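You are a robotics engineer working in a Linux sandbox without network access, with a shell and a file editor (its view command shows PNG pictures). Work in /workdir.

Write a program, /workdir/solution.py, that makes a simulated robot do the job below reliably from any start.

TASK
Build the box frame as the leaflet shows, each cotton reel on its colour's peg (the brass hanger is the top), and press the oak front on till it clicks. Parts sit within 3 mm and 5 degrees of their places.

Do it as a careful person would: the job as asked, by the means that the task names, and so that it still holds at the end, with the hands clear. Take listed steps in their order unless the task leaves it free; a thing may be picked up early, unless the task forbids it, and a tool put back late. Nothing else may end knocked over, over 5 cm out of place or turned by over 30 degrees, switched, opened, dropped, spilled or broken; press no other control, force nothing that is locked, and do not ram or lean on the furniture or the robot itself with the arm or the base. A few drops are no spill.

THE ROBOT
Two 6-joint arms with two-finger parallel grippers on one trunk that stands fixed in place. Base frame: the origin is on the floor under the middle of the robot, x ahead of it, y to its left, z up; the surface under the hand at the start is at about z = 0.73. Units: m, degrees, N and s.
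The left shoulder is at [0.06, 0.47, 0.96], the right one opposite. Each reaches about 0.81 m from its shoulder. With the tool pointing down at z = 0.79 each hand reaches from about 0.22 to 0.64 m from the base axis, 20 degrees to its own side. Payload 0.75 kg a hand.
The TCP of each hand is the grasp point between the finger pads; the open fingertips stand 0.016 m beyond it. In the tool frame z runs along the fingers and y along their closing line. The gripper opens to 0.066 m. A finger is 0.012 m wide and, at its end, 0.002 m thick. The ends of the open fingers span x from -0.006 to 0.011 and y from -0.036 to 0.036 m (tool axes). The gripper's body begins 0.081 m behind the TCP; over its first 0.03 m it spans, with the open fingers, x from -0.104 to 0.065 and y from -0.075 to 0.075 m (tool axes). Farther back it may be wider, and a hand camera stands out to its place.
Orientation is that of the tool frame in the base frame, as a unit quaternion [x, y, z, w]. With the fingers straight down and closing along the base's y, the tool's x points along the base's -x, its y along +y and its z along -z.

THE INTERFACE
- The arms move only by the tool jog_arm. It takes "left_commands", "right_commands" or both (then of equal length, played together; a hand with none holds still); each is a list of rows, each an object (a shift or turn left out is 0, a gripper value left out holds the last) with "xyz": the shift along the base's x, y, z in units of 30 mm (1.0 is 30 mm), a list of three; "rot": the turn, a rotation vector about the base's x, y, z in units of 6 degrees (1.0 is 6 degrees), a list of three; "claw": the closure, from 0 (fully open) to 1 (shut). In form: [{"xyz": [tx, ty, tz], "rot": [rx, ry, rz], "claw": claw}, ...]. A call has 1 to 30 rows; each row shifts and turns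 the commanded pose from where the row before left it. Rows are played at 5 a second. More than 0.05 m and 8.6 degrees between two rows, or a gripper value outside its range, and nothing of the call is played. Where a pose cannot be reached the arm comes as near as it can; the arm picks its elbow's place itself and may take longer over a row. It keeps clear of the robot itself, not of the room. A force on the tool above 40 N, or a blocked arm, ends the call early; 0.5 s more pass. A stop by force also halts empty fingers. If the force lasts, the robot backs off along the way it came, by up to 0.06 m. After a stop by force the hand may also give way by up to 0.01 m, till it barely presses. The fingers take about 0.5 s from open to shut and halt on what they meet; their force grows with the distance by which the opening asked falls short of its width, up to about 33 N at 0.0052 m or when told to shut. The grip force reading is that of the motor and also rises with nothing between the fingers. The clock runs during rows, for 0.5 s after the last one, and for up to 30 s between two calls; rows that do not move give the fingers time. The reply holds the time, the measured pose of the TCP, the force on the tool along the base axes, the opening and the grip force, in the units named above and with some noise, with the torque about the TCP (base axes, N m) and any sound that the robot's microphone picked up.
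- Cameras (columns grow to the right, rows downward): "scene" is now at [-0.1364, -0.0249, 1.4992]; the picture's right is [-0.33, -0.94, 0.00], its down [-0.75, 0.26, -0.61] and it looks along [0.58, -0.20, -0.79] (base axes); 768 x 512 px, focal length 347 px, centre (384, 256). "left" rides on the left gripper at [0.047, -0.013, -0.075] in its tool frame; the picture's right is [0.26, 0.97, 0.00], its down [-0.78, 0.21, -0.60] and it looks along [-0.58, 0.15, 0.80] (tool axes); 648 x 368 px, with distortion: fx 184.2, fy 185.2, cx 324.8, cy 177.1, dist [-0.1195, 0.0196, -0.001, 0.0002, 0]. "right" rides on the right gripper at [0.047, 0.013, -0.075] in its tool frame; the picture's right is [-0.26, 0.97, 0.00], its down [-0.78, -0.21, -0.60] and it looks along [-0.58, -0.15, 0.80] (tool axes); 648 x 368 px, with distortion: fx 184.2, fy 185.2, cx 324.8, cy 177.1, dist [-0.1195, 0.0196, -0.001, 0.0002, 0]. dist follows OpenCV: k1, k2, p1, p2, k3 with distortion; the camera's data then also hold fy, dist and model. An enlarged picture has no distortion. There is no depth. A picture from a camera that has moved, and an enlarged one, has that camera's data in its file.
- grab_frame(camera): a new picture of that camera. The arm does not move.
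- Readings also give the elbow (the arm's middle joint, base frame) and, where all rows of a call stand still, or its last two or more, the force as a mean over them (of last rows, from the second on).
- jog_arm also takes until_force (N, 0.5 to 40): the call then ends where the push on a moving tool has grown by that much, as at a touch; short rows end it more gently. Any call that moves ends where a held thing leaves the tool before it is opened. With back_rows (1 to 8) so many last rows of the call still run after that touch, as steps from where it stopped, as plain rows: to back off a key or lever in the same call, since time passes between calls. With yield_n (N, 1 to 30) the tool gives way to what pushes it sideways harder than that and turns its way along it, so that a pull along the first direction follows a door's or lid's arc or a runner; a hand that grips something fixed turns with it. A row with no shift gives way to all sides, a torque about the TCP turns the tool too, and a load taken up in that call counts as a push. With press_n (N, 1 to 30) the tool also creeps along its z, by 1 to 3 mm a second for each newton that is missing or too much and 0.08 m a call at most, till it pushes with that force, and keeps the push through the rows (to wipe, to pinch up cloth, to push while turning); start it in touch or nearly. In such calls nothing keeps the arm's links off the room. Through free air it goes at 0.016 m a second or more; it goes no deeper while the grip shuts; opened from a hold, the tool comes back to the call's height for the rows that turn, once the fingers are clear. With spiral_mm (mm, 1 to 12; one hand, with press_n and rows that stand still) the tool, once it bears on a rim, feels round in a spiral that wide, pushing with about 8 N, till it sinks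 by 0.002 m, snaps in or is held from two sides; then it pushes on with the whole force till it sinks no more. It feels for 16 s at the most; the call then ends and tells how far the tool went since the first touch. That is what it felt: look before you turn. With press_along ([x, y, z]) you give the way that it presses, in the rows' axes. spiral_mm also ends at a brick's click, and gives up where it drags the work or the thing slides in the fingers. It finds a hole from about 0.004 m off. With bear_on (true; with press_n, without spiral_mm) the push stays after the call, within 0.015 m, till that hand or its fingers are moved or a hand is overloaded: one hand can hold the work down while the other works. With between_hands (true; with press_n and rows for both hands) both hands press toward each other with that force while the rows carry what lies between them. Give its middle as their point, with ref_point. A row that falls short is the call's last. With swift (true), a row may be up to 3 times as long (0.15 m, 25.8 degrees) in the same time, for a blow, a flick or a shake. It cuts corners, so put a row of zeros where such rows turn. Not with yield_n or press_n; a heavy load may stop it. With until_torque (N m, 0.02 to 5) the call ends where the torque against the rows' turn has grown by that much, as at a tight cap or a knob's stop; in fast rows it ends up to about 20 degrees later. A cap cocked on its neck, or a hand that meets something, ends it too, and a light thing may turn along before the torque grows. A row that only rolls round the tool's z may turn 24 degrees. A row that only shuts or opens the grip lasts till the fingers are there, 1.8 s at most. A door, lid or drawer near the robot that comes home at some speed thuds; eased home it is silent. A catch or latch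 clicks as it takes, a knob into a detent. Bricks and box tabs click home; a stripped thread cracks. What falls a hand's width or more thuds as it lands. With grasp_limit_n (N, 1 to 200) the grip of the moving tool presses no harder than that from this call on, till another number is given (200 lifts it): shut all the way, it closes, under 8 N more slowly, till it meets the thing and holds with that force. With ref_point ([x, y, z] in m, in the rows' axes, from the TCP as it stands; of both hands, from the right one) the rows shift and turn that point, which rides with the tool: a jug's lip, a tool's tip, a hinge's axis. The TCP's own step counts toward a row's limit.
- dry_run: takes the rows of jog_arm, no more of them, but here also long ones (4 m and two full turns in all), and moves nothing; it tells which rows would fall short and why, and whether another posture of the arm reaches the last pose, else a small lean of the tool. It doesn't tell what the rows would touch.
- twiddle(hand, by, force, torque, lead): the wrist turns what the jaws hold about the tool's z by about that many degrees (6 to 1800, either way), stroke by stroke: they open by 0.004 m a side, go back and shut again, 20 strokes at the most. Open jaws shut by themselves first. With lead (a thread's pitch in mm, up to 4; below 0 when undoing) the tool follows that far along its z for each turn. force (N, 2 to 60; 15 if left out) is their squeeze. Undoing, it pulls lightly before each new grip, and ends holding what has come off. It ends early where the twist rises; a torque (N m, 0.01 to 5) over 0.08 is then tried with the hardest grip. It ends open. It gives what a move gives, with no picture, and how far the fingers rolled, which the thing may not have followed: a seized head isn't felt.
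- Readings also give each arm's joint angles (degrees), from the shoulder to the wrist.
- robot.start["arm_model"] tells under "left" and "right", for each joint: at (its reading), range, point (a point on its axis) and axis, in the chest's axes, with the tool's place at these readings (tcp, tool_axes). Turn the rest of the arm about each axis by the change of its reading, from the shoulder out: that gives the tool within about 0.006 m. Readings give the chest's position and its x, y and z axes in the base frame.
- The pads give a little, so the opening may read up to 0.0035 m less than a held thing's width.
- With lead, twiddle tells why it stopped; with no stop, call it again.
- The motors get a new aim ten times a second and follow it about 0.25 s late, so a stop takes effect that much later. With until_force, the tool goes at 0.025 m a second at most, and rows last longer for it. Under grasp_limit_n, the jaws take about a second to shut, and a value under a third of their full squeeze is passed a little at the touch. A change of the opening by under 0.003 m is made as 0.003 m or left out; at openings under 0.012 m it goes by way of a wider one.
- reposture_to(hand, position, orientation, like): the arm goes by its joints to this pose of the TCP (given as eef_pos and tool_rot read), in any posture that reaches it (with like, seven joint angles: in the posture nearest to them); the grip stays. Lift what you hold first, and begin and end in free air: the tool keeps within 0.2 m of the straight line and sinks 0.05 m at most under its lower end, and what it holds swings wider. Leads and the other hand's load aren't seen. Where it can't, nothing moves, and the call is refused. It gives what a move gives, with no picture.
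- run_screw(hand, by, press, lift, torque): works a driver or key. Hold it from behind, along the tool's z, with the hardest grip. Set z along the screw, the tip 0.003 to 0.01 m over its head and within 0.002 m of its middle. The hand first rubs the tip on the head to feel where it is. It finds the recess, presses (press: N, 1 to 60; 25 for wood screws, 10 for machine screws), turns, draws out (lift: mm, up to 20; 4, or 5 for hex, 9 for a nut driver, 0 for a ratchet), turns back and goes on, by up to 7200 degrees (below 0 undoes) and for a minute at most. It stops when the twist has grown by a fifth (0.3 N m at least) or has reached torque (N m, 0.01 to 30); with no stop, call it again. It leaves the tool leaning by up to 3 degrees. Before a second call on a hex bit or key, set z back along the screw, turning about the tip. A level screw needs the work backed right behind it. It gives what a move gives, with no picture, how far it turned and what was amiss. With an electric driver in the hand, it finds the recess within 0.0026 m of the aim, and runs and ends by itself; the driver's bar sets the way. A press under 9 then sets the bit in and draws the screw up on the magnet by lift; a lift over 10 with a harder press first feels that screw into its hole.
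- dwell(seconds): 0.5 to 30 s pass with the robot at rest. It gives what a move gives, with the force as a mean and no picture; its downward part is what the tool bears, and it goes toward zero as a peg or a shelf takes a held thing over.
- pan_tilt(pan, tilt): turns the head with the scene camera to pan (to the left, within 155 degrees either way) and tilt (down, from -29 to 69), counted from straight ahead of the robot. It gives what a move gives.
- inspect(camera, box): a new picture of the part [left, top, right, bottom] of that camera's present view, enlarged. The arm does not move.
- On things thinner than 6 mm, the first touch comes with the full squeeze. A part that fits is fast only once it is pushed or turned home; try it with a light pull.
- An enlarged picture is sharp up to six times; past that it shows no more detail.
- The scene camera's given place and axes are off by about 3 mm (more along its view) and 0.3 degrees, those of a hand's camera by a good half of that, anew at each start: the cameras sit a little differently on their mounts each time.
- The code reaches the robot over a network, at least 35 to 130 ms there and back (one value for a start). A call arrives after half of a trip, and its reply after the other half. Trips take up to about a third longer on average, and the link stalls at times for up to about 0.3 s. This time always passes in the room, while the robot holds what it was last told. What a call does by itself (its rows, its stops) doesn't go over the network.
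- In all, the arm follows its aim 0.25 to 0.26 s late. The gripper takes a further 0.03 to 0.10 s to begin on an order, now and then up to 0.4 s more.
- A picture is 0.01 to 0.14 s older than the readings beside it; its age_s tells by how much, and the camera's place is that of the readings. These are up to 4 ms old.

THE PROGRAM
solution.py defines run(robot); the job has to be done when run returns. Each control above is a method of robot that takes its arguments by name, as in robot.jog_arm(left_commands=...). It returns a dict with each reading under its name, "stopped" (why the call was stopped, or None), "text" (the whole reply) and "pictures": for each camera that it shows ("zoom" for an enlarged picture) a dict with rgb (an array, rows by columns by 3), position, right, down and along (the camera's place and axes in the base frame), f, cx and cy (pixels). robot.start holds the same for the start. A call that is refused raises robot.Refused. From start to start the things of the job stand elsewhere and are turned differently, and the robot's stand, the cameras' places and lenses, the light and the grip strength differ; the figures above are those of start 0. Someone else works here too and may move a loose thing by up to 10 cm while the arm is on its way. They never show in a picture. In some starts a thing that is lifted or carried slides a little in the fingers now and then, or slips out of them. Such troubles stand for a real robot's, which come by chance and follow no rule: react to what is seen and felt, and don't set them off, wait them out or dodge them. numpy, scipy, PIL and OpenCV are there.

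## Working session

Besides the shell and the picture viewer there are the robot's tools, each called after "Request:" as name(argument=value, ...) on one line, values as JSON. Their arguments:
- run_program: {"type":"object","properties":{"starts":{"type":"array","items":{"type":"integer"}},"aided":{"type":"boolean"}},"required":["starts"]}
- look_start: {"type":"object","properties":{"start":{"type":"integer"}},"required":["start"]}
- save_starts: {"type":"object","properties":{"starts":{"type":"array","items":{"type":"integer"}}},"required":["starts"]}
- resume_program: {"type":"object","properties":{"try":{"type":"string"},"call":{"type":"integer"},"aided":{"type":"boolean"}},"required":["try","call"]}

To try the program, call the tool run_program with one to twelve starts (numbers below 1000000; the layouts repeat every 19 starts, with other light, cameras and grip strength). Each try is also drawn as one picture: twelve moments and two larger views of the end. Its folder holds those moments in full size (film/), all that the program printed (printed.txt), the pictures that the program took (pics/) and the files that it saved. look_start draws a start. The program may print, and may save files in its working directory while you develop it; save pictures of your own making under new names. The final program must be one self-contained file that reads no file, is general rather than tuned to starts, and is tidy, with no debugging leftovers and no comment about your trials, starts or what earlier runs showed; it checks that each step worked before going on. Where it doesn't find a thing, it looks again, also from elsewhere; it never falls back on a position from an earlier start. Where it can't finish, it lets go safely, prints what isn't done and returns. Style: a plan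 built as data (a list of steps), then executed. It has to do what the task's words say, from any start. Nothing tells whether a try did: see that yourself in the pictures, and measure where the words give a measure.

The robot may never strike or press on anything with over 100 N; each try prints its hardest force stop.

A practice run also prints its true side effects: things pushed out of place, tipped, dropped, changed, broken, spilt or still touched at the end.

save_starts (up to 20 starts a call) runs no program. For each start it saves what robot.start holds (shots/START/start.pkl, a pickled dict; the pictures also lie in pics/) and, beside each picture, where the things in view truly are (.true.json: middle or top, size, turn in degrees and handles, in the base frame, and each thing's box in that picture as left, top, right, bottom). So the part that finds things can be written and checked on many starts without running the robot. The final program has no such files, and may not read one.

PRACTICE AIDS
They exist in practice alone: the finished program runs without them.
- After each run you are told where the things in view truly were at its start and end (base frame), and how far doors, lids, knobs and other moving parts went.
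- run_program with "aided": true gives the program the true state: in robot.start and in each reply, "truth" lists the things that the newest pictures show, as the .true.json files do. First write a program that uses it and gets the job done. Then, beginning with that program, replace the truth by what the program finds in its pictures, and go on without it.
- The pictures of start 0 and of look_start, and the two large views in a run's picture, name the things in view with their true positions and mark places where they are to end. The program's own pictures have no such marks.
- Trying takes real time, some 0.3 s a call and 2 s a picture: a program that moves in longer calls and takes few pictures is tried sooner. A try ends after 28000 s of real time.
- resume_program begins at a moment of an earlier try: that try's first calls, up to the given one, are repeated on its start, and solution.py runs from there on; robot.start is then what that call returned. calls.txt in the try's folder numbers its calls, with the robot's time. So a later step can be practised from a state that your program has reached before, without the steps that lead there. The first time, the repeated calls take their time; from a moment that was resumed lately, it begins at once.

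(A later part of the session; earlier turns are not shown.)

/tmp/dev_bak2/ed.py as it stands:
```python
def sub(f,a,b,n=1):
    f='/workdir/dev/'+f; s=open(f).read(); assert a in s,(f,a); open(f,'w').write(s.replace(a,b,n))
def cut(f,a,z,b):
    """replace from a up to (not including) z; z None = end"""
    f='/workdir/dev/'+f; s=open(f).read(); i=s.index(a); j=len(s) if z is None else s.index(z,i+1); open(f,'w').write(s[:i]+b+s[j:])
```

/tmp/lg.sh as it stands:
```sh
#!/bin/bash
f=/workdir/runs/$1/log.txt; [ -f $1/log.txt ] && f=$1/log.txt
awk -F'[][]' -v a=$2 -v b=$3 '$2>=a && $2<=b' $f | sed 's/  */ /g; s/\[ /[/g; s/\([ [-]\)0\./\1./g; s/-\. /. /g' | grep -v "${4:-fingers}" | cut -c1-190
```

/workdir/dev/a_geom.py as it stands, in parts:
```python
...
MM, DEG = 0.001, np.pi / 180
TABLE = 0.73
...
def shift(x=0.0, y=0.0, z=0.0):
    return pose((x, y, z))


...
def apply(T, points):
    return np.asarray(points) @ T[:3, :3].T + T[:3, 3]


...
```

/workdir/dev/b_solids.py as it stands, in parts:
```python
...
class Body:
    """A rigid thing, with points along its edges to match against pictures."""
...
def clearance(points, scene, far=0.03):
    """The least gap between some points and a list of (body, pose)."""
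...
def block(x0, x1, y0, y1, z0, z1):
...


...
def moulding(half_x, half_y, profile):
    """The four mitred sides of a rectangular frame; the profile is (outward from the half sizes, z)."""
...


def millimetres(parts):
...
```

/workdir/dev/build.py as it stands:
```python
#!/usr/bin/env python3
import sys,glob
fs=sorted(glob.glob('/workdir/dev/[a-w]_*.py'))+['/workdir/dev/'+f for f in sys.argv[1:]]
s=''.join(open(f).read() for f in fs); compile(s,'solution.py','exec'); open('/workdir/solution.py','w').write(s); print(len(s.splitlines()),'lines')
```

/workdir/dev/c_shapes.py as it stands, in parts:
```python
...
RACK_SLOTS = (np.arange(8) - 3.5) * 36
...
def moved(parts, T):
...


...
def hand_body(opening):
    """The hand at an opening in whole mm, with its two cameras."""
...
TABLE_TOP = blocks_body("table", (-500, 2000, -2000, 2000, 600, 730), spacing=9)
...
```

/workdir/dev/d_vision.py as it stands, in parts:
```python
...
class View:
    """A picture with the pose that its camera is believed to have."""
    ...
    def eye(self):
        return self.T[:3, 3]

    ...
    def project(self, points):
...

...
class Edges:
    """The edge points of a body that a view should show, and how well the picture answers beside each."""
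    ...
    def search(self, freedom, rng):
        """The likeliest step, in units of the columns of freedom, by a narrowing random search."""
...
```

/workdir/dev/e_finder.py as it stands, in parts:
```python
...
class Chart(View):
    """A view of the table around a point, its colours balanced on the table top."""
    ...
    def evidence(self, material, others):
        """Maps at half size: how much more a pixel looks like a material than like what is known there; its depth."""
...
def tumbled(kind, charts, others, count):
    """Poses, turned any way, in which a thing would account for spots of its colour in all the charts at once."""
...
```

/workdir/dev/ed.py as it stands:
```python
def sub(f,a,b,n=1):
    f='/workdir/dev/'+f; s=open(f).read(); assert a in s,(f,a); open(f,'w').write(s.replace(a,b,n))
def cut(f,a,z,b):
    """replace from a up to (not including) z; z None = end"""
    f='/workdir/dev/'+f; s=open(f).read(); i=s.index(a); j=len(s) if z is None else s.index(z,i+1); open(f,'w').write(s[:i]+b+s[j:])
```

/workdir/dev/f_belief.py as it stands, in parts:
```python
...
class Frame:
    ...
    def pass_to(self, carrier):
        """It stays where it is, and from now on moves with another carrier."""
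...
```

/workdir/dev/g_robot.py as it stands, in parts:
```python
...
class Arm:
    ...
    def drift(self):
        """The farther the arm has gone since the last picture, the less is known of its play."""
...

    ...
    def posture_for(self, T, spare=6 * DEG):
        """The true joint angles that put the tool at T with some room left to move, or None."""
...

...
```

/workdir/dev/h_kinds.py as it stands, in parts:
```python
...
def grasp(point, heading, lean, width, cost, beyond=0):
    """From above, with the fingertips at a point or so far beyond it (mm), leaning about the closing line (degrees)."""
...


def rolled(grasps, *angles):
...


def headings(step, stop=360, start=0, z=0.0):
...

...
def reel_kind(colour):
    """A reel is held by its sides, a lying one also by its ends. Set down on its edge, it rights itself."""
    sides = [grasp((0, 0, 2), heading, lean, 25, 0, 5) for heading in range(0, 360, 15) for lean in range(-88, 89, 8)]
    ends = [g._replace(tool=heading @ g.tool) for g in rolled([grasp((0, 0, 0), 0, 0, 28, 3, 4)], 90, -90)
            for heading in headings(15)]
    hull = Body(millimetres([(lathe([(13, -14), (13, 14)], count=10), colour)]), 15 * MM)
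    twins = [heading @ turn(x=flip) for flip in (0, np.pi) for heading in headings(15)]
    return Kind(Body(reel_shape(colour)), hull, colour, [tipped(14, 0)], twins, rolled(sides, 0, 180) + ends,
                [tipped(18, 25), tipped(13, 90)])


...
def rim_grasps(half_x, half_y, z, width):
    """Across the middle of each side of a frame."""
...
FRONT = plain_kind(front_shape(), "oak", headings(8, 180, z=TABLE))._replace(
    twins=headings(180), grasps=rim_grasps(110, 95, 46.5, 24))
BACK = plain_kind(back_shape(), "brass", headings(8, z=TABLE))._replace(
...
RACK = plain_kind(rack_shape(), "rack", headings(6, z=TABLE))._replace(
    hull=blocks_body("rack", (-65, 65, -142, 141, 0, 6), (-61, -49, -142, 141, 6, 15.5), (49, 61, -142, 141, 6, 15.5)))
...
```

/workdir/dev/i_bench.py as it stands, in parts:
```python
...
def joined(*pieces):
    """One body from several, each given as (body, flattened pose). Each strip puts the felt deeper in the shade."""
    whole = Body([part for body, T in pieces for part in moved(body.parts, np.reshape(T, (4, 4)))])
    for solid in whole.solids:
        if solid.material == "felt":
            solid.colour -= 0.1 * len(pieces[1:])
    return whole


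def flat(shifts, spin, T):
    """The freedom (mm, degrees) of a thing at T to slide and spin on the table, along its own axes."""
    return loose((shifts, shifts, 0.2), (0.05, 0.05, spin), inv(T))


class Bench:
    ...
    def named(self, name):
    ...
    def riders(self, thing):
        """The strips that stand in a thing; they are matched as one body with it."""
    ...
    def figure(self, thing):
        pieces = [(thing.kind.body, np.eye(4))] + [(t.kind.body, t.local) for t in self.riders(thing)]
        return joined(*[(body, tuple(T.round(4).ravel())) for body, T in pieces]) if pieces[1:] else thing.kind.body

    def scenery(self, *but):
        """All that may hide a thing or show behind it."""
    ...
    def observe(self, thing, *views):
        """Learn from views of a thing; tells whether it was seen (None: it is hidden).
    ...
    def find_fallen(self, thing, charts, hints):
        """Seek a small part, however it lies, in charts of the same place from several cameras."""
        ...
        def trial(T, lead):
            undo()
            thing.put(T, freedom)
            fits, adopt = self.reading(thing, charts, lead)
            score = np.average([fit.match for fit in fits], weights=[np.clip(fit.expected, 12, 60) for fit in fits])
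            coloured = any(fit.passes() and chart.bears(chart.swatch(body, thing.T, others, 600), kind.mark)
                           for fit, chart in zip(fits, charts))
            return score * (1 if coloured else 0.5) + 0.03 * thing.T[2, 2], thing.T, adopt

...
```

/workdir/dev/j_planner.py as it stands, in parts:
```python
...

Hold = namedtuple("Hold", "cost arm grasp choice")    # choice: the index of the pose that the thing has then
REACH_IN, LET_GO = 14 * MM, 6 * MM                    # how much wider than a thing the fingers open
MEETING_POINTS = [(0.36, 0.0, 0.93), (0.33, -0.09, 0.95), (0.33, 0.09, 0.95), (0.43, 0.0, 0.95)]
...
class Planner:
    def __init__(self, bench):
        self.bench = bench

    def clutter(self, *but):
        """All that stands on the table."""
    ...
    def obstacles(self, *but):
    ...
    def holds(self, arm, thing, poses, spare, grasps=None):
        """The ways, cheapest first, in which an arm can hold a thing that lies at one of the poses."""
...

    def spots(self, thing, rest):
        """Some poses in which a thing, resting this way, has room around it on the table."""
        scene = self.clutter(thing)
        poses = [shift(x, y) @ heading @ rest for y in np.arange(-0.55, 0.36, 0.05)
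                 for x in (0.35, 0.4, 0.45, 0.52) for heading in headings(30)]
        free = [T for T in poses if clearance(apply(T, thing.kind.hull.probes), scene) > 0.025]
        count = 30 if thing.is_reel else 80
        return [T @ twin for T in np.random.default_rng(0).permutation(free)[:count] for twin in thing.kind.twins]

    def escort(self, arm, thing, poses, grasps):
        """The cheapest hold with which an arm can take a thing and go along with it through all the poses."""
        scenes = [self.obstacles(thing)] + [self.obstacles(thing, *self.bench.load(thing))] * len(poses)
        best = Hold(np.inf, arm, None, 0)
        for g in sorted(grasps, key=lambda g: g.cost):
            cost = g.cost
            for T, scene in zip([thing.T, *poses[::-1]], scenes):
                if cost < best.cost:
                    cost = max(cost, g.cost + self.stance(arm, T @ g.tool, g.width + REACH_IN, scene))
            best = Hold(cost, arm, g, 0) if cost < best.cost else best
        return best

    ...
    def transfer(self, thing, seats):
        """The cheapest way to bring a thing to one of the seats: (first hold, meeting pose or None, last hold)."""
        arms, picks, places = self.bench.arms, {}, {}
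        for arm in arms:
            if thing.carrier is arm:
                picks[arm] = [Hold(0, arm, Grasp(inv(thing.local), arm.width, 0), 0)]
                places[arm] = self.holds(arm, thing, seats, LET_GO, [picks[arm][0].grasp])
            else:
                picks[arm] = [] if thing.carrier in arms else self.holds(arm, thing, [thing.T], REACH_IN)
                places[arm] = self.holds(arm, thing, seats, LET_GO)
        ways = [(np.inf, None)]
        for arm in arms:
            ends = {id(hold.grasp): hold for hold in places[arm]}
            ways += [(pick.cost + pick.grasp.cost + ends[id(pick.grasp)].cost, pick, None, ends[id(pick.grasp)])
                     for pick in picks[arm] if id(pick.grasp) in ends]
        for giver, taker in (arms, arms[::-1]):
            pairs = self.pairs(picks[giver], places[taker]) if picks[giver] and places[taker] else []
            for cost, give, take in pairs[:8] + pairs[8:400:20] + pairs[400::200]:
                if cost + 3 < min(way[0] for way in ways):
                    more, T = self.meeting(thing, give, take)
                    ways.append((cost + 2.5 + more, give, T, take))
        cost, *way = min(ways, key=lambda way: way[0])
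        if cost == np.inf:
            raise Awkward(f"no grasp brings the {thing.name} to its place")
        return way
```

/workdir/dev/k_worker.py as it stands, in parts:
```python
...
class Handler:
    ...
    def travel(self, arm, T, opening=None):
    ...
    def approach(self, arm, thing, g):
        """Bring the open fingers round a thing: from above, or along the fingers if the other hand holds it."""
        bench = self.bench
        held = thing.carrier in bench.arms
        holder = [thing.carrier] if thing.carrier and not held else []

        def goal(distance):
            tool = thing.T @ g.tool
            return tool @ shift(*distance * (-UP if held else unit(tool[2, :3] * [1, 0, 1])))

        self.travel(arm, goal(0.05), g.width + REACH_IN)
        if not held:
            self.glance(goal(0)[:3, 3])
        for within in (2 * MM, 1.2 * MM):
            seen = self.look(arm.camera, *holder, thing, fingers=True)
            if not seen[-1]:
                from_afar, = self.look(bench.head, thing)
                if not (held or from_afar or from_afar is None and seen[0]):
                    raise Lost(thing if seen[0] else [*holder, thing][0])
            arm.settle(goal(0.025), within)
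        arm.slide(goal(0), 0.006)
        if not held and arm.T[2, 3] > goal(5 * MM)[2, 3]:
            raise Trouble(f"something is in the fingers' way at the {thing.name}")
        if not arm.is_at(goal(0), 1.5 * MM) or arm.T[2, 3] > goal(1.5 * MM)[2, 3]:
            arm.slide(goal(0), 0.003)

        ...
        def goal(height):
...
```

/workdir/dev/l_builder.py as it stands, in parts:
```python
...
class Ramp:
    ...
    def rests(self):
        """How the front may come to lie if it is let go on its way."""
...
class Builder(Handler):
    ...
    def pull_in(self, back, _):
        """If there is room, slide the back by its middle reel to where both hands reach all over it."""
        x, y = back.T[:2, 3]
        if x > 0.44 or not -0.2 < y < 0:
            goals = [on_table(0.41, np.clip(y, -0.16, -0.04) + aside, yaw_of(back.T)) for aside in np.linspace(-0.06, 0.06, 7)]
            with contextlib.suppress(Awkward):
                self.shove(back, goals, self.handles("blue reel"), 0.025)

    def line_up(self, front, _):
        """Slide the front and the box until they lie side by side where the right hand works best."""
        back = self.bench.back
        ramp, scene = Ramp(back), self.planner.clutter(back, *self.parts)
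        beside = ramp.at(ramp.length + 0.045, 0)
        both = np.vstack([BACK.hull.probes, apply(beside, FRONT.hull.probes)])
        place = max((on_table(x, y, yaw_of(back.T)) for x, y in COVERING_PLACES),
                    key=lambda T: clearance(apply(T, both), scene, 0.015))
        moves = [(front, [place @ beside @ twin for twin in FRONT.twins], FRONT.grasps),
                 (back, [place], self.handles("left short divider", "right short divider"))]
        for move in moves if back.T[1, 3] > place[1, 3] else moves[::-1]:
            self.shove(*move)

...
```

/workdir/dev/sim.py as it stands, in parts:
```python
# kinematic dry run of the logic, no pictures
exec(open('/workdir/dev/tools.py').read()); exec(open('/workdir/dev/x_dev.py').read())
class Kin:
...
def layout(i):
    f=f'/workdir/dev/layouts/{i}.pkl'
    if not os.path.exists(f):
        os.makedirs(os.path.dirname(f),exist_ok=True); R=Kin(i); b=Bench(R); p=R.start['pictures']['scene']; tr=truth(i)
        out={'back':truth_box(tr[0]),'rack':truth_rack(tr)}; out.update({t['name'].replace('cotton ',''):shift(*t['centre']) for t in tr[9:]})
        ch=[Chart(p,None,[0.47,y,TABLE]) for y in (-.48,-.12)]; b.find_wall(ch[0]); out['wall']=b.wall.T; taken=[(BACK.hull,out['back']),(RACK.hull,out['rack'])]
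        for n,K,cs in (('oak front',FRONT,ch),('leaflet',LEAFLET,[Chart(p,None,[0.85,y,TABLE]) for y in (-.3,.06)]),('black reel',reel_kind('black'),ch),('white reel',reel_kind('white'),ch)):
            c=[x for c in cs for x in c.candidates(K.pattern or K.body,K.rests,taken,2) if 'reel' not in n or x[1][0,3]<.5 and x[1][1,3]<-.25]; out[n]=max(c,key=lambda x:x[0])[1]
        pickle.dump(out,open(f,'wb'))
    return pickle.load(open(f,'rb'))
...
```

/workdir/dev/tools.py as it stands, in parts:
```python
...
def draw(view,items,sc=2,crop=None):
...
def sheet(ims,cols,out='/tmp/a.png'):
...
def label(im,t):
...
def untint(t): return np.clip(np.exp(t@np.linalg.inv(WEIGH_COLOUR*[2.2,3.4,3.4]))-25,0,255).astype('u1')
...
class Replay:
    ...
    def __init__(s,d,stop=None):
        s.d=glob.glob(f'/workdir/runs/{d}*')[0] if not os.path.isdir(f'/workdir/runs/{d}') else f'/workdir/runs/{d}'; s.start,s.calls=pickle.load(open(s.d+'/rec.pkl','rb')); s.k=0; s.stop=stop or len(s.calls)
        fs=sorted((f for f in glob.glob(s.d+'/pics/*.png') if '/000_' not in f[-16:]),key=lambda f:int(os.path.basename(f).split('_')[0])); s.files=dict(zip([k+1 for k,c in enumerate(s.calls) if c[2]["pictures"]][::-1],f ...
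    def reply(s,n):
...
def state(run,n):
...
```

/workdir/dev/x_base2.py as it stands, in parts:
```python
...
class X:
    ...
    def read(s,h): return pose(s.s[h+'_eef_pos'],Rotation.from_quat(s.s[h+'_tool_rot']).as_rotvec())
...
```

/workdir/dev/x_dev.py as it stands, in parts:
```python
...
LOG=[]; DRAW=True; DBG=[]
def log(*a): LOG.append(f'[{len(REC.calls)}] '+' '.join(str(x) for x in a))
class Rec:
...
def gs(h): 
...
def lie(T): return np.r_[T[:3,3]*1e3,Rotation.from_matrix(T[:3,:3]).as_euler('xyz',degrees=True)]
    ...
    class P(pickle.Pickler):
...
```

```bash
cd /workdir && cat > /tmp/a3.py <<'EOF'
exec(open('/workdir/dev/tools.py').read()); exec(open('/workdir/dev/x_dev.py').read())
CASES=[('034_start34','318t','white reel'),('034_start36','48t','red reel'),('034_start28','160t','blue reel'),('034_start31','76t','orange reel'),('034_start22','660t','left short divider'),('034_start20','675t','right short divider')]
if __name__=='__main__':
  ims=[]
  for run,n,name in CASES:
    w,R=state(run,n); b=w.bench; t=b.named(name); P=w.planner
    print(run,name,lie(t.T),t.known); rows=[]
    for arm in b.arms:
      for g in t.kind.grasps:
        T=t.T@g.tool
        if T[2,2]<-.5 and arm.posture_for(T) is not None:
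            hb=hand_body(round((g.width+REACH_IN)/MM)); pr=apply(T,hb.probes); near=hb.probes[:,2]>-.034; sc=P.obstacles(t)
            rows.append((min(clearance(pr[near],sc),clearance(pr[~near],sc)-.0065)*1e3,arm.side,g.width,T[:3,2],arm.posture_for(shift(z=.05)@T) is not None,[o.name for o in b.things if o.known and o is not t and clearance(pr,[(o.kind.hull,o.T)])<.002]))
    rows.sort(key=lambda r:-r[0]); print(len(rows)); [print('  ',f'{r[0]:.1f}',*r[1:]) for r in rows[:4]]
    k=int(n[:-1]); cams={'scene':b.head,'left':b.left.camera,'right':b.right.camera}
    for j in (k-2,k-1,k):
        c=View(R.reply(j)['pictures']['zoom'],cams[R.calls[j-1][1]['camera']]); e=Edges(c,t.kind.body,t.T,b.scenery(t),4); m=c.project(t.T[:3,3]); r=90 if t.is_reel else 140
        ims.append(label(cv2.resize(cv2.getRectSubPix(draw(c,[e.at],1),(2*r,2*r),tuple(map(float,m))),(300,300)),run))
  sheet(ims,6)
EOF
python /tmp/a3.py; /tmp/lg.sh 034_start22 616 660 'fingers\|settled' | tail -32;  /tmp/lg.sh 034_start20 643 675 'fingers\|settled' | tail -22
```

```text
034_start34 white reel [ 428.9 -296.5  787.3   90.6   -6.   103.5] True
178
   -1.2 right 0.028 [-0.   0.1 -1. ] True ['oak front']
   -1.3 right 0.028 [-0.   0.1 -1. ] True ['oak front']
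   -1.5 right 0.028 [ 0.  -0.2 -1. ] True ['oak front']
   -1.5 right 0.028 [ 0.  -0.2 -1. ] True ['oak front']
034_start36 red reel [ 484.9 -426.2  787.9   90.5   -3.9  -33.7] True
183
   -0.4 right 0.028 [ 0.1 -0.  -1. ] True ['oak front']
   -0.4 right 0.028 [ 0.1 -0.  -1. ] True ['oak front']
   -1.0 right 0.028 [-0.2  0.1 -1. ] True ['oak front']
   -1.0 right 0.028 [-0.2  0.1 -1. ] True ['oak front']
034_start28 blue reel [ 533.3 -223.1  741.4   89.8   -0.9 -128.7] True
111
   -0.0 right 0.028 [-0.2 -0.2 -1. ] True ['oak front']
   -0.3 right 0.025 [ 0.1 -0.4 -0.9] True ['oak front']
   -0.7 right 0.025 [ 0.2 -0.5 -0.9] True ['oak front']
   -0.8 right 0.025 [ 0.1 -0.4 -0.9] True ['oak front']
034_start31 orange reel [ 443.9 -272.8  742.1   88.9   -1.   -72.8] True
144
   -2.3 right 0.028 [ 0.1 -0.3 -1. ] True ['oak front']
   -2.6 right 0.028 [ 0.1 -0.5 -0.9] True ['purple reel', 'oak front']
   -2.6 right 0.028 [ 0.1 -0.5 -0.9] True ['purple reel', 'oak front']
   -3.5 right 0.028 [ 0.1 -0.3 -1. ] True ['oak front']
034_start22 left short divider [418.2 205.4 723.2 -31.4  -0.7 110.9] True
230
   -8.3 left 0.005 [ 0.5  0.2 -0.9] True ['rack']
   -8.3 left 0.005 [ 0.5  0.2 -0.9] True ['rack']
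   -8.5 left 0.005 [ 0.5  0.2 -0.9] True ['rack']
   -8.5 left 0.005 [ 0.5  0.2 -0.9] True ['rack']
034_start20 right short divider [546.2 223.4 721.7 -34.3   0.1  77.4] True
185
   -11.2 left 0.005 [ 0.5 -0.1 -0.8] True ['rack']
   -11.2 left 0.005 [ 0.5 -0.1 -0.8] True ['rack']
   -11.2 left 0.005 [ 0.5 -0.1 -0.8] True ['rack']
   -11.2 left 0.005 [ 0.5 -0.1 -0.8] True ['rack']
[616] DROP left short divider [462.4 262. 844.2 -3.6 -5.9 -36.2]
[617] > heard: thud
[617] TROUBLE step 18 Trouble the held thing left the tool fit insert travel follow advance send let_fall
[618] grip left .0 .0
[619] grip left 10.0 .01
[622] grip left 66.0 .0659
[623] grip right 66.0 .066
[626] FALLEN left short divider True [406.4 201.8 742.1 -35.6 -3. 112.6] []
[626] PLAN left short divider left c0.8 tip[45. . 4.] lean-0 cam180 | None | left c0.1 tip[45. . 4.] lean-0 cam180
[629] obs rack True s.44n76|s.45n77 [. . . . . .]
[629] obs left short divider True s.84n21 [-.3 .1 .3 -.1 . . ]
[630] obs left short divider True l.76n16|l.76n16 [. -.1 -.3 .1 -.1 . ]
[632] obs left short divider True l.75n35|l.76n35 [. -.1 -.2 -.1 .3 -.1]
[635] grip left .0 .0
[635] TROUBLE step 18 Lost the left short divider is not where it was fit fetch take seize
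[636] grip left 10.0 .01
[640] grip left 66.0 .0659
[643] FALLEN left short divider True [409.7 202.7 738.1 -39.2 -2.7 112.6] []
[643] PLAN left short divider left c1.5 tip[45. . 4.] lean-0 cam180 | None | left c0.1 tip[45. . 4.] lean-0 cam180
[646] obs rack True s.43n81|s.43n80 [. . . . . .]
[647] obs left short divider True l.77n20|l.74n29 [. . -.3 . .3 . ]
[649] obs left short divider True l.65n29|l.65n28 [. . -.4 . .6 . ]
[652] grip left .0 .0
[652] TROUBLE step 18 Lost the left short divider is not where it was fit fetch take seize
[653] grip left 10.0 .01
[657] grip left 66.0 .066
[660] FALLEN left short divider True [418.2 205.4 723.2 -31.4 -.7 110.9] []
[660] TROUBLE step 18 Trouble the left short divider can be put nowhere fit set_down
[660] TROUBLE step 18 Trouble the left short divider can be put nowhere fit set_down
[660] TROUBLE step 18 Trouble the left short divider can be put nowhere fit set_down
[660] TROUBLE step 18 Trouble the left short divider can be put nowhere fit set_down
[646] grip right 10.0 .01
[649] grip left 66.0 .0656
[650] grip right 66.0 .0658
[653] FALLEN right short divider False [339.7 -45.9 911.3 11.8 -16.8 -8.9] []
[656] FALLEN right short divider False [339.7 -45.9 911.3 11.8 -16.8 -8.9] []
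[659] FALLEN right short divider True [535.8 228.1 739.1 -38.1 .5 77.1] []
[659] PLAN right short divider left c2.9 tip[-45. . 4.] lean10 cam-0 | (array([360., ., 930.]), -100) | right c0.3 tip[45. . -2.] lean20 cam180
[662] obs back True s.82n422 [. . . . . -.]
[662] obs rack True s.86n132 [. . . . . .]
[662] obs right short divider None s.00n0-|s.00n0- [. . . . . .]
[663] obs right short divider True l.48n32|l.60n42 [.1 1.3 -2. 1.3 -.5 -.2]
[665] obs right short divider True l.44n37|l.00n0- [.1 .4 -.6 .1 .3 .1]
[668] grip left .0 .0
[668] TROUBLE step 19 Lost the right short divider is not where it was fit fetch take seize
[669] grip left 10.0 .01
[672] grip left 66.0 .0656
[675] FALLEN right short divider True [546.2 223.4 721.7 -34.3 .1 77.4] []
[675] TROUBLE step 19 Trouble the right short divider can be put nowhere fit set_down
[675] TROUBLE step 19 Trouble the right short divider can be put nowhere fit set_down
[675] TROUBLE step 19 Trouble the right short divider can be put nowhere fit set_down
[675] TROUBLE step 19 Trouble the right short divider can be put nowhere fit set_down
[675] TROUBLE step 19 Trouble the right short divider can be put nowhere fit set_down
```

View /tmp/a.png

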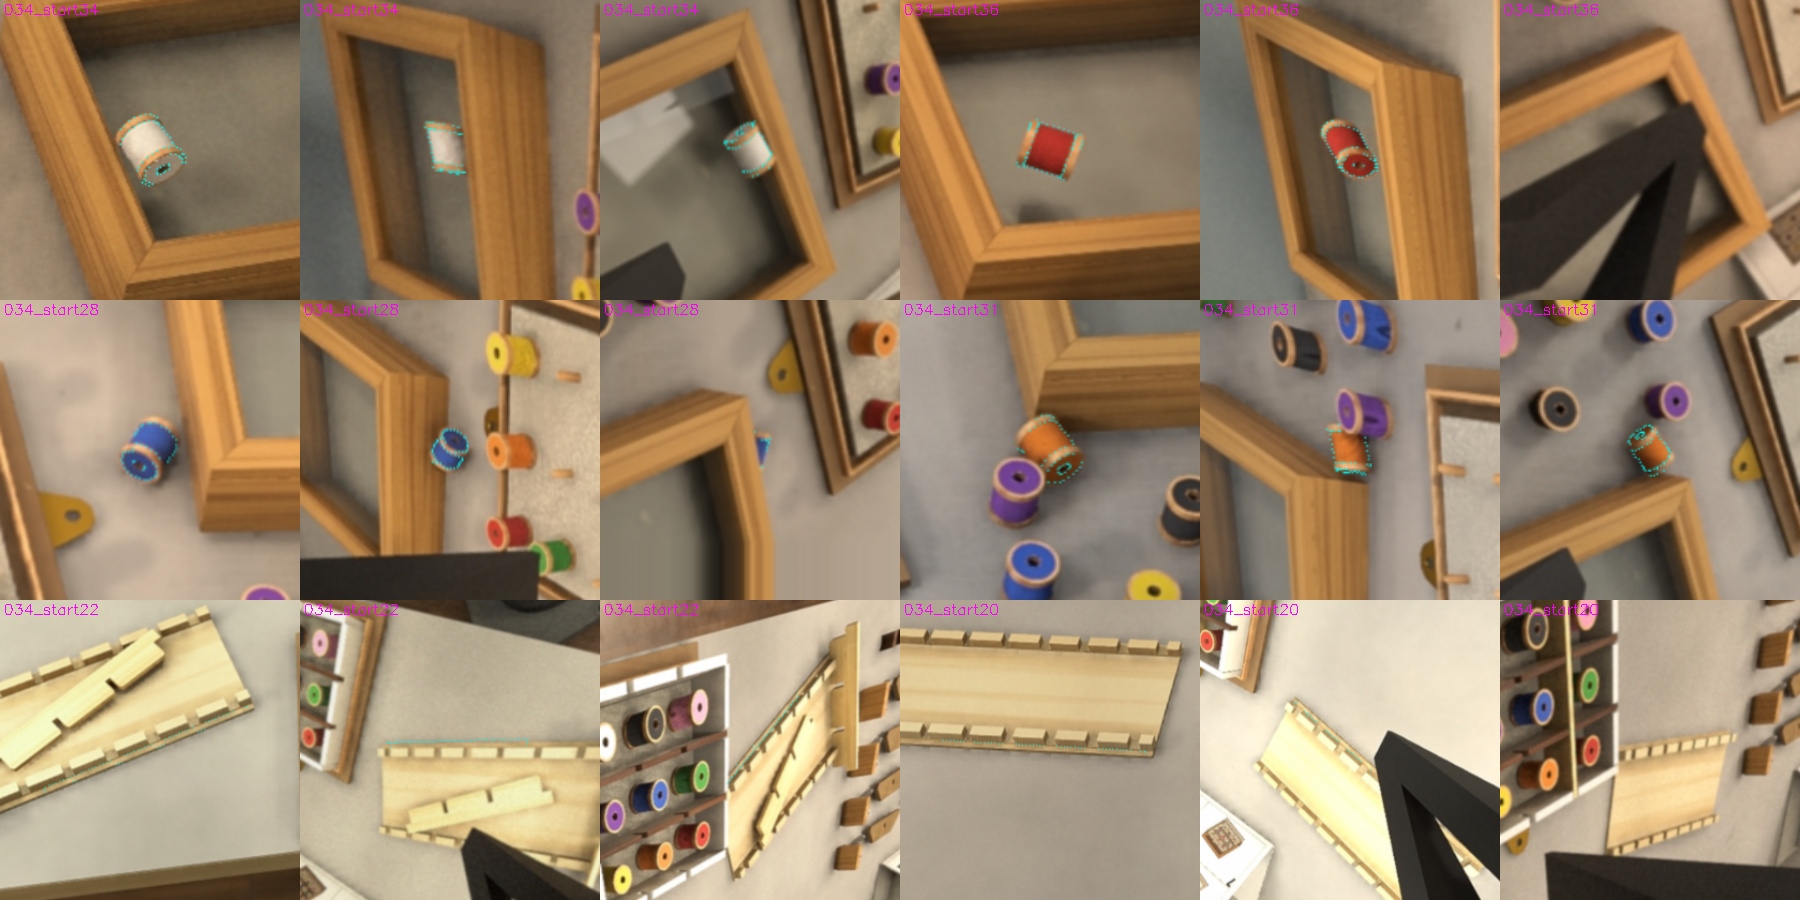

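```bash
cd /workdir && cat > /tmp/a4.py <<'EOF'
import re,glob,collections,numpy as np
S=collections.defaultdict(list)
for f in sorted(glob.glob('/workdir/runs/031_*/log.txt')):
    step=0
    for l in open(f):
        m=re.search(r'STEP (\d+)',l)
        if m: step=int(m[1])
        m=re.search(r'obs rack (\w+) ([slr])(\.\d+)n(\d+)',l)
        if m: S[step,m[2]].append(float(m[3]))
for k in sorted(S): print(k,len(S[k]),np.percentile(S[k],[0,50,100]).round(2))
EOF
python /tmp/a4.py
cat > /tmp/a5.py <<'EOF'
exec(open('/tmp/a3.py').read().split("if __name__")[0])
for run,n,name in CASES[4:]:
    w,R=state(run,n); b=w.bench; k=int(n[:-1]); cams={'scene':b.head,'left':b.left.camera,'right':b.right.camera}
    for j in (k-2,k-1,k):
        c=Chart(R.reply(j)['pictures']['zoom'],cams[R.calls[j-1][1]['camera']],np.r_[b.rack.T[:2,3],TABLE])
        pts=apply(b.rack.T,np.array([(x,y,.006) for x in(-.03,0,.03) for y in np.arange(-.13,.05,.02)])); at=c.project(pts)
        print(run,j,np.median(untint(cv2.remap(c.tints,np.float32(at)[None],None,1)[0]),0))
EOF
python /tmp/a5.py; grep -n '"rack"' dev/[a-w]_*.py | cut -c1-150
```

```text
(0, 's') 12 [0.78 0.84 0.93]
(1, 'l') 33 [0.61 0.76 0.88]
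(1, 's') 33 [0.72 0.78 0.9 ]
(11, 's') 2 [0.83 0.85 0.87]
(12, 'l') 16 [0.67 0.77 0.87]
(12, 'r') 6 [0.53 0.82 0.88]
(12, 's') 11 [0.76 0.82 0.91]
(13, 'l') 22 [0.61 0.77 0.86]
(13, 's') 11 [0.72 0.81 0.9 ]
(14, 'l') 22 [0.66 0.78 0.91]
(14, 's') 11 [0.63 0.79 0.87]
(15, 'l') 22 [0.59 0.76 0.86]
(15, 's') 11 [0.29 0.78 0.88]
(16, 'l') 22 [0.58 0.73 0.81]
(16, 's') 11 [0.39 0.74 0.85]
(17, 'l') 22 [0.57 0.71 0.78]
(17, 's') 11 [0.71 0.78 0.89]
(18, 'l') 22 [0.59 0.7  0.84]
(18, 's') 11 [0.68 0.81 0.9 ]
(19, 'l') 22 [0.51 0.68 0.84]
(19, 's') 11 [0.67 0.81 0.91]
(20, 's') 6 [0.81 0.88 0.93]
034_start22 658 [177. 164. 126.]
034_start22 659 [175. 162. 124.]
034_start22 660 [170. 158. 121.]
034_start20 673 [188. 168. 124.]
034_start20 674 [157. 155. 124.]
034_start20 675 [184. 163. 121.]
dev/b_solids.py:9:    "rack": (125, 105, 73), "hole": (55, 40, 25), "red": (178, 55, 46), "orange": (238, 135, 53),
dev/c_shapes.py:65:    return millimetres([(points, "rack") for points in [block(-65, 65, -142, 140.5, 0, 6)] + teeth])
dev/c_shapes.py:72:    return moved(millimetres(parts + [(points, "rack") for points in figures]), turn(y=30 * DEG))
dev/h_kinds.py:82:RACK = plain_kind(rack_shape(), "rack", headings(6, z=TABLE))._replace(
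dev/h_kinds.py:83:    hull=blocks_body("rack", (-65, 65, -142, 141, 0, 6), (-61, -49, -142, 141, 6, 15.5), (49, 61, -142, 141, 6, 15.5)))
dev/i_bench.py:39:        self.back, self.rack = self.add("back", BACK), self.add("rack", RACK)
```

```bash
cd /workdir && python - <<'EOF'
exec(open('/workdir/dev/ed.py').read())
sub('h_kinds.py','''    ends = [g._replace(tool=heading @ g.tool) for g in rolled([grasp((0, 0, 0), 0, 0, 28, 3, 4)], 90, -90)
            for heading in headings(15)]
''','''    ends = rolled([grasp((x, 0, 0), 0, 0, 28, 3 + abs(x) / 3, 3) for x in (-7, 0, 7)], 90, -90)
    ends = [g._replace(tool=heading @ g.tool) for g in ends for heading in headings(15)]
''')
sub('h_kinds.py','''    twins=headings(180), grasps=rim_grasps(110, 95, 46.5, 24))''','''    twins=headings(180), grasps=rim_grasps(110, 95, 46.5, 24),
    hull=Body(millimetres([(points, "oak") for points in [block(-98, 98, -83, 83, 44, 46)]
                           + moulding(122, 107, [(0, 0), (0, 54), (-24, 54), (-24, 0)])]), 10 * MM))''')
cut('i_bench.py','    """One body from several','def flat','''    """One body from several, each given as (body, flattened pose). Each strip shades the felt or the rack more."""
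    whole = Body([part for body, T in pieces for part in moved(body.parts, np.reshape(T, (4, 4)))])
    strips = len(pieces) - 1
    for solid in whole.solids:
        solid.colour -= {"felt": 0.1 * strips, "rack": 0.045 * (strips - len(RACK_SLOTS))}.get(solid.material, 0)
    return whole


''')
sub('i_bench.py','''        pieces = [(thing.kind.body, np.eye(4))] + [(t.kind.body, t.local) for t in self.riders(thing)]
        return joined(*[(body, tuple(T.round(4).ravel())) for body, T in pieces]) if pieces[1:] else thing.kind.body
''','''        if thing not in (self.back, self.rack):
            return thing.kind.body
        pieces = [(thing.kind.body, np.eye(4))] + [(t.kind.body, t.local) for t in self.riders(thing)]
        return joined(*[(body, tuple(T.round(4).ravel())) for body, T in pieces])
''')
sub('i_bench.py','''            return score * (1 if coloured else 0.5) + 0.03''','''            sunk = clearance(thing.T[None, :3, 3], [(TABLE_TOP, np.eye(4)), (RACK.hull, self.rack.T)]) < 0
            return score * (1 if coloured and not sunk else 0.5) + 0.03''')
sub('j_planner.py','''REACH_IN, LET_GO = 14 * MM, 6 * MM                    # how much wider than a thing the fingers open''',
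'''REACH_IN, SQUEEZE_IN, LET_GO = 14 * MM, 7 * MM, 6 * MM    # how much wider than a thing the fingers open''')
sub('j_planner.py','''Hold = namedtuple("Hold", "cost arm grasp choice")    #''','''Hold = namedtuple("Hold", "cost arm grasp choice")        #''')
sub('j_planner.py','''                picks[arm] = [] if thing.carrier in arms else self.holds(arm, thing, [thing.T], REACH_IN)
''','''                picks[arm] = [] if thing.carrier in arms else (self.holds(arm, thing, [thing.T], REACH_IN)
                                                               or self.holds(arm, thing, [thing.T], SQUEEZE_IN))
''')
sub('k_worker.py','''        self.travel(arm, goal(0.05), g.width + REACH_IN)
''','''        tips = apply(goal(0), hand_body(round((g.width + REACH_IN) / MM)).probes)
        cramped = not held and clearance(tips, self.planner.clutter(thing)) < 0.5 * MM
        self.travel(arm, goal(0.05), g.width + (SQUEEZE_IN if cramped else REACH_IN))
''')
sub('k_worker.py','''        tips = apply(goal(0), hand_body(round((g.width + REACH_IN) / MM)).probes)
        cramped = not held and clearance(tips,''','''        hand = apply(goal(0), hand_body(round((g.width + REACH_IN) / MM)).probes)
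        cramped = not held and clearance(hand,''')
EOF
cat > /tmp/a2.py <<'EOF'
exec(open('/tmp/a3.py').read().split("if __name__")[0])
for run,n,name in CASES[:4]:
    w,R=state(run,n); b=w.bench; t=b.named(name); P=w.planner; print(run)
    for k in range(2):
      for rest in [t.kind.rests[0],*t.kind.makeshifts]:
        t0=time.time(); S=P.spots(t,rest)
        try: a,m,z=P.transfer(t,S)
        except Awkward: print('no',round(time.time()-t0)); continue
        print(LOG[-1][4:70],lie(S[z.choice]),(t.T@a.grasp.tool)[:3,2],(S[z.choice]@a.grasp.tool)[:3,2],round(time.time()-t0)); t.local=S[z.choice]; break
      if abs(t.T[2,2])>.5: break
for run,n,name in (('034_start22','617t','left short divider'),('034_start22','652t','left short divider'),('034_start20','668t','right short divider')):
    w,R=state(run,n); b=w.bench; t=b.named(name); t.pass_to(None); t.known=False; k={'617t':626,'652t':660,'668t':675}[n]
    for a in b.arms: a.read(R.calls[k-4][2]); a.drift()
    cams={'scene':b.head,'left':b.left.camera,'right':b.right.camera}
    charts=[Chart(R.reply(j)['pictures']['zoom'],cams[R.calls[j-1][1]['camera']],np.r_[t.T[:2,3],TABLE]) for j in (k-2,k-1,k)]
    b.find_fallen(t,charts,[b.back.T@w.seats[t]]); print(LOG[-1])
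EOF
python /tmp/a2.py
```

```text
034_start34
no 6
no 8
PLAN white reel right c0.2 tip[-0. -3. -0.] lean-0 cam-0 | None |  [ 520. -550.  743.   90.    0.  -90.] [-0.   0.1 -1. ] [ 0.  0. -1.] 6
no 5
no 8
PLAN white reel right c0.0 tip[-0. -3. -0.] lean-0 cam-0 | None |  [ 520. -550.  743.   90.    0.  -90.] [ 0.  0. -1.] [ 0.  0. -1.] 5
034_start36
PLAN red reel right c2.4 tip[ 0.  -3.2  1.8] lean40 cam90 | None | [350. 100. 744. 180.   0. -75.] [-0.4 -0.7 -0.6] [ 0.6  0.2 -0.8] 6
034_start28
no 7
PLAN blue reel right c6.1 tip[ 1.3 -4.8  1.1] lean-80 cam105 | Non [ 350.  -550.   748.    24.2    6.3  -13.6] [-0.  -0.3 -0.9] [-0.  -0.8 -0.6] 8
034_start31
no 5
no 9
no 7
no 6
no 10
no 7
[0] FALLEN left short divider False [462.9 261.9 844.2  -3.5  -6.  -36.3] []
[0] FALLEN left short divider False [410.1 202.9 737.5 -39.1  -2.  112. ] []
[0] FALLEN right short divider True [553.  285.3 740.  -12.9   0.5  77.1] []
```

```bash
cd /workdir && grep -c SQUEEZE_IN dev/j_planner.py dev/k_worker.py && cat > /tmp/a6.py <<'EOF'
exec(open('/tmp/a3.py').read().split("if __name__")[0])
run,n,name=CASES[3]
w,R=state(run,n); b=w.bench; t=b.named(name); P=w.planner
for sp in (REACH_IN,SQUEEZE_IN): H=P.holds(b.right,t,[t.T],sp); print(len(H),[(gs(h),h.grasp.width) for h in H[:4]])
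ims=[]
for run,n,name in (('034_start22','617t','left short divider'),('034_start20','668t','right short divider')):
    w,R=state(run,n); b=w.bench; t=b.named(name); t.pass_to(None); t.known=False; k={'617t':626,'652t':660,'668t':675}[n]
    for a in b.arms: a.read(R.calls[k-4][2]); a.drift()
    cams={'scene':b.head,'left':b.left.camera,'right':b.right.camera}
    charts=[Chart(R.reply(j)['pictures']['zoom'],cams[R.calls[j-1][1]['camera']],np.r_[t.T[:2,3],TABLE]) for j in (k-2,k-1,k)]
    LOG.clear(); b.observe(b.rack,*charts); print(LOG)
    ims+=[cv2.resize(untint(c.tints),(320,220)) for c in charts]
    ims+=[cv2.resize(np.dstack([np.clip(128+40*c.evidence(t.kind.mark,b.scenery(t))[0],0,255).astype('u1')]*3),(320,220)) for c in charts]
    print([lie(T) for T in tumbled(t.kind,charts,b.scenery(t),6)])
sheet(ims,6)
EOF
python /tmp/a6.py
```

```text
dev/j_planner.py:2
dev/k_worker.py:1
0 []
0 []
['[0]   obs rack True s.79n447 l.65n243 r.70n250|s.76n423 l.66n244 r.77n263|l.66n245 s.77n425 r.76n261|r.79n265 s.78n440 l.66n245 [-0.   0.1  0.  -0.   0.   0. ]']
[array([269.4, 368.1, 744.1,  87.5, -10.3,  97.2]), array([261.3, 367.8, 759.6,  83. , -21.2, 104. ]), array([278. , 156.5, 736.7,  97.6,  -7.2,  95.7]), array([269.1, 338.1, 737.7,  77.7, -10.9, 101.9]), array([271.5, 163.6, 744.6,  87.5, -13.3, 100.8]), array([288.4, 326.4, 737.3,  82. ,  11.4, -79.8])]
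['[0]   obs rack True s.93n435 l.75n164 r.78n150 [ 0.  0. -0.  0.  0. -0.]']
[array([466.5, 464.2, 779.9,  49.3,  18.6, 162.1]), array([539.2, 457.4, 801.8, 133.2,   0.5,   0.5]), array([ 526. ,  452. ,  788.6,   54.9,   -1.1, -179.6]), array([513.4, 449.5, 799.9,  31.8,  -6.9, 178.2]), array([474.7, 446.9, 803.6, 166.3,  20.9, 161.6]), array([461.2, 451.6, 796.5,  -0.8,  -4.3, -10.2])]
```

View /tmp/a.png

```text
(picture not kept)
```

```bash
cd /workdir && python - <<'EOF'
exec(open('/workdir/dev/ed.py').read())
sub('i_bench.py','''            sunk = clearance(thing.T[None, :3, 3], [(TABLE_TOP, np.eye(4)), (RACK.hull, self.rack.T)]) < 0
''','''            sunk = (apply(thing.T, body.corners)[:, 2].min() < TABLE - 5 * MM
                    or clearance(thing.T[None, :3, 3], [(RACK.hull, self.rack.T)]) < 0)
''')
cut('j_planner.py','    def spots','    def escort','''    def spots(self, thing, rest):
        """Some poses, new ones each time, in which a thing that rests this way has room around it on the table."""
        scene = self.clutter(thing)
        count, room = (30, 0.045) if thing.is_reel else (80, 0.025)
        poses = [shift(x, y) @ heading @ rest for y in np.arange(-0.55, 0.36, 0.05)
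                 for x in (0.33, 0.37, 0.41, 0.45, 0.52) for heading in headings(30)]
        poses = sorted(self.rng.permutation(poses),
                       key=lambda T: -clearance(apply(T, thing.kind.hull.probes), scene, room))
        return [T @ twin for T in poses[:count] for twin in thing.kind.twins]

''')
sub('j_planner.py','''        self.bench = bench
''','''        self.bench, self.rng = bench, np.random.default_rng(0)
''')
EOF
cat > /tmp/a7.py <<'EOF'
exec(open('/tmp/a3.py').read().split("if __name__")[0])
run,n,name=CASES[int(sys.argv[1])]
w,R=state(run,n); b=w.bench; t=b.named(name); P=w.planner; P.rng=np.random.default_rng(0); T0=t.T
for k in range(5):
    t.local=T0; S=P.spots(t,t.kind.makeshifts[1]); a,m,z=P.transfer(t,S); t.local=S[z.choice]
    print(lie(t.T),[len(P.holds(a,t,[t.T],REACH_IN)) for a in b.arms],end=' ')
    try: S=P.spots(t,t.kind.makeshifts[0]); a,m,z=P.transfer(t,S); print(LOG[-1][4:],lie(S[z.choice]))
    except Awkward: print('no')
EOF
python /tmp/a7.py 0 & python /tmp/a7.py 1; wait
```

```text
Traceback (most recent call last):
  File "/tmp/a7.py", line 5, in <module>
    t.local=T0; S=P.spots(t,t.kind.makeshifts[1]); a,m,z=P.transfer(t,S); t.local=S[z.choice]
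                                                         ~~~~~~~~~~^^^^^
  File "<string>", line 55, in g
  File "/workdir/dev/j_planner.py", line 194, in transfer
    raise Awkward(f"no grasp brings the {thing.name} to its place")
Awkward: no grasp brings the white reel to its place
Traceback (most recent call last):
  File "/tmp/a7.py", line 5, in <module>
    t.local=T0; S=P.spots(t,t.kind.makeshifts[1]); a,m,z=P.transfer(t,S); t.local=S[z.choice]
                                                         ~~~~~~~~~~^^^^^
  File "<string>", line 55, in g
  File "/workdir/dev/j_planner.py", line 194, in transfer
    raise Awkward(f"no grasp brings the {thing.name} to its place")
Awkward: no grasp brings the red reel to its place
```

```bash
cd /workdir && python - <<'EOF'
exec(open('/workdir/dev/ed.py').read())
cut('j_planner.py','    def spots','    def escort','''    def spots(self, thing, rest):
        """Some poses, new ones each time, in which a thing that rests this way has room around it on the table."""
        scene, free = self.clutter(thing), []
        for y, heading in itertools.product(np.arange(-0.55, 0.36, 0.04), headings(30)):
            row = [shift(x, y) @ heading @ rest for x in (0.41, 0.37, 0.45, 0.33, 0.52)]
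            rooms = [clearance(apply(T, thing.kind.hull.probes), scene, 0.07) for T in row]
            if max(rooms) > 0.025:
                free.append(row[np.argmax(rooms)])
        return [T @ twin for T in self.rng.permutation(free)[:40 if thing.is_reel else 80] for twin in thing.kind.twins]

''')
EOF
python /tmp/a7.py 0 > /tmp/o0 2>&1 & python /tmp/a7.py 1 > /tmp/o1 2>&1; wait; cat /tmp/o0 /tmp/o1 | sed 's/  */ /g'
```

```text
[ 520. -550. 743. 90. 0. -90.] [0, 7] no
[ 520. -550. 743. 90. 0. 150.] [0, 12] no
[ 520. -550. 743. 90. -0. -90.] [0, 7] no
[ 520. -550. 743. 90. 0. -60.] [0, 7] no
[ 520. -550. 743. 90. 0. -60.] [0, 7] no
[330. 90. 743. 90. -30. 30.] [55, 23] PLAN red reel left c2.3 tip[-2.4 -4.1 0.5] lean-72 cam60 | None | left c0.5 tip[-2.4 -4.1 0.5] lean-72 cam60 [330. 330. 748. 25. 0. 0.]
[ 330. 10. 743. 90. 15. -150.] [35, 45] PLAN red reel right c2.9 tip[-0. -4.5 -0.2] lean-64 cam90 | None | right c0.4 tip[-0. -4.5 -0.2] lean-64 cam90 [330. 10. 748. 24.2 6.3 76.4]
[ 330. 10. 743. 90. 15. -150.] [35, 45] PLAN red reel right c2.9 tip[-0. -4.5 -0.2] lean-64 cam90 | None | right c0.5 tip[-0. -4.5 -0.2] lean-64 cam90 [330. 130. 748. 25. 0. 120.]
[ 330. 10. 743. 90. 15. -150.] [35, 45] PLAN red reel right c2.9 tip[-0. -4.5 -0.2] lean-64 cam90 | None | right c0.6 tip[-0. -4.5 -0.2] lean-64 cam90 [330. 10. 748. 25. 0. 60.]
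[330. 10. 743. 90. 0. -0.] [43, 49] PLAN red reel right c3.4 tip[-0. -3.7 -1.3] lean48 cam-90 | None | right c0.2 tip[-0. -3.7 -1.3] lean48 cam-90 [330. 50. 748. 24.2 6.3 136.4]
```

```bash
cd /workdir && python - <<'EOF'
exec(open('/workdir/dev/ed.py').read())
sub('j_planner.py','''        return [T @ twin for T in self.rng.permutation(free)[:40 if thing.is_reel else 80] for twin in thing.kind.twins]
''','''        count = 50 if rest[2, 2] > 0.5 else 8
        return [T @ twin for T in self.rng.permutation(free)[:count] for twin in thing.kind.twins]
''')
EOF
grep -n "count = 50" dev/j_planner.py; timeout 500 python /tmp/a7.py 0 2>&1 | sed 's/  */ /g' | cut -c1-120; python dev/build.py x_dev.py x_main.py x_drop.py x_inject.py; cp -r dev /tmp/dev_bak4
```

```text
100:        count = 50 if rest[2, 2] > 0.5 else 8
[ 520. -550. 743. 90. 0. 150.] [0, 12] no
[ 520. -550. 743. 90. 0. 150.] [0, 12] no
Traceback (most recent call last):
 File "/tmp/a7.py", line 5, in <module>
 t.local=T0; S=P.spots(t,t.kind.makeshifts[1]); a,m,z=P.transfer(t,S); t.local=S[z.choice]
 ~~~~~~~~~~^^^^^
 File "<string>", line 55, in g
 File "/workdir/dev/j_planner.py", line 195, in transfer
 raise Awkward(f"no grasp brings the {thing.name} to its place")
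Awkward: no grasp brings the white reel to its place
2167 lines
```

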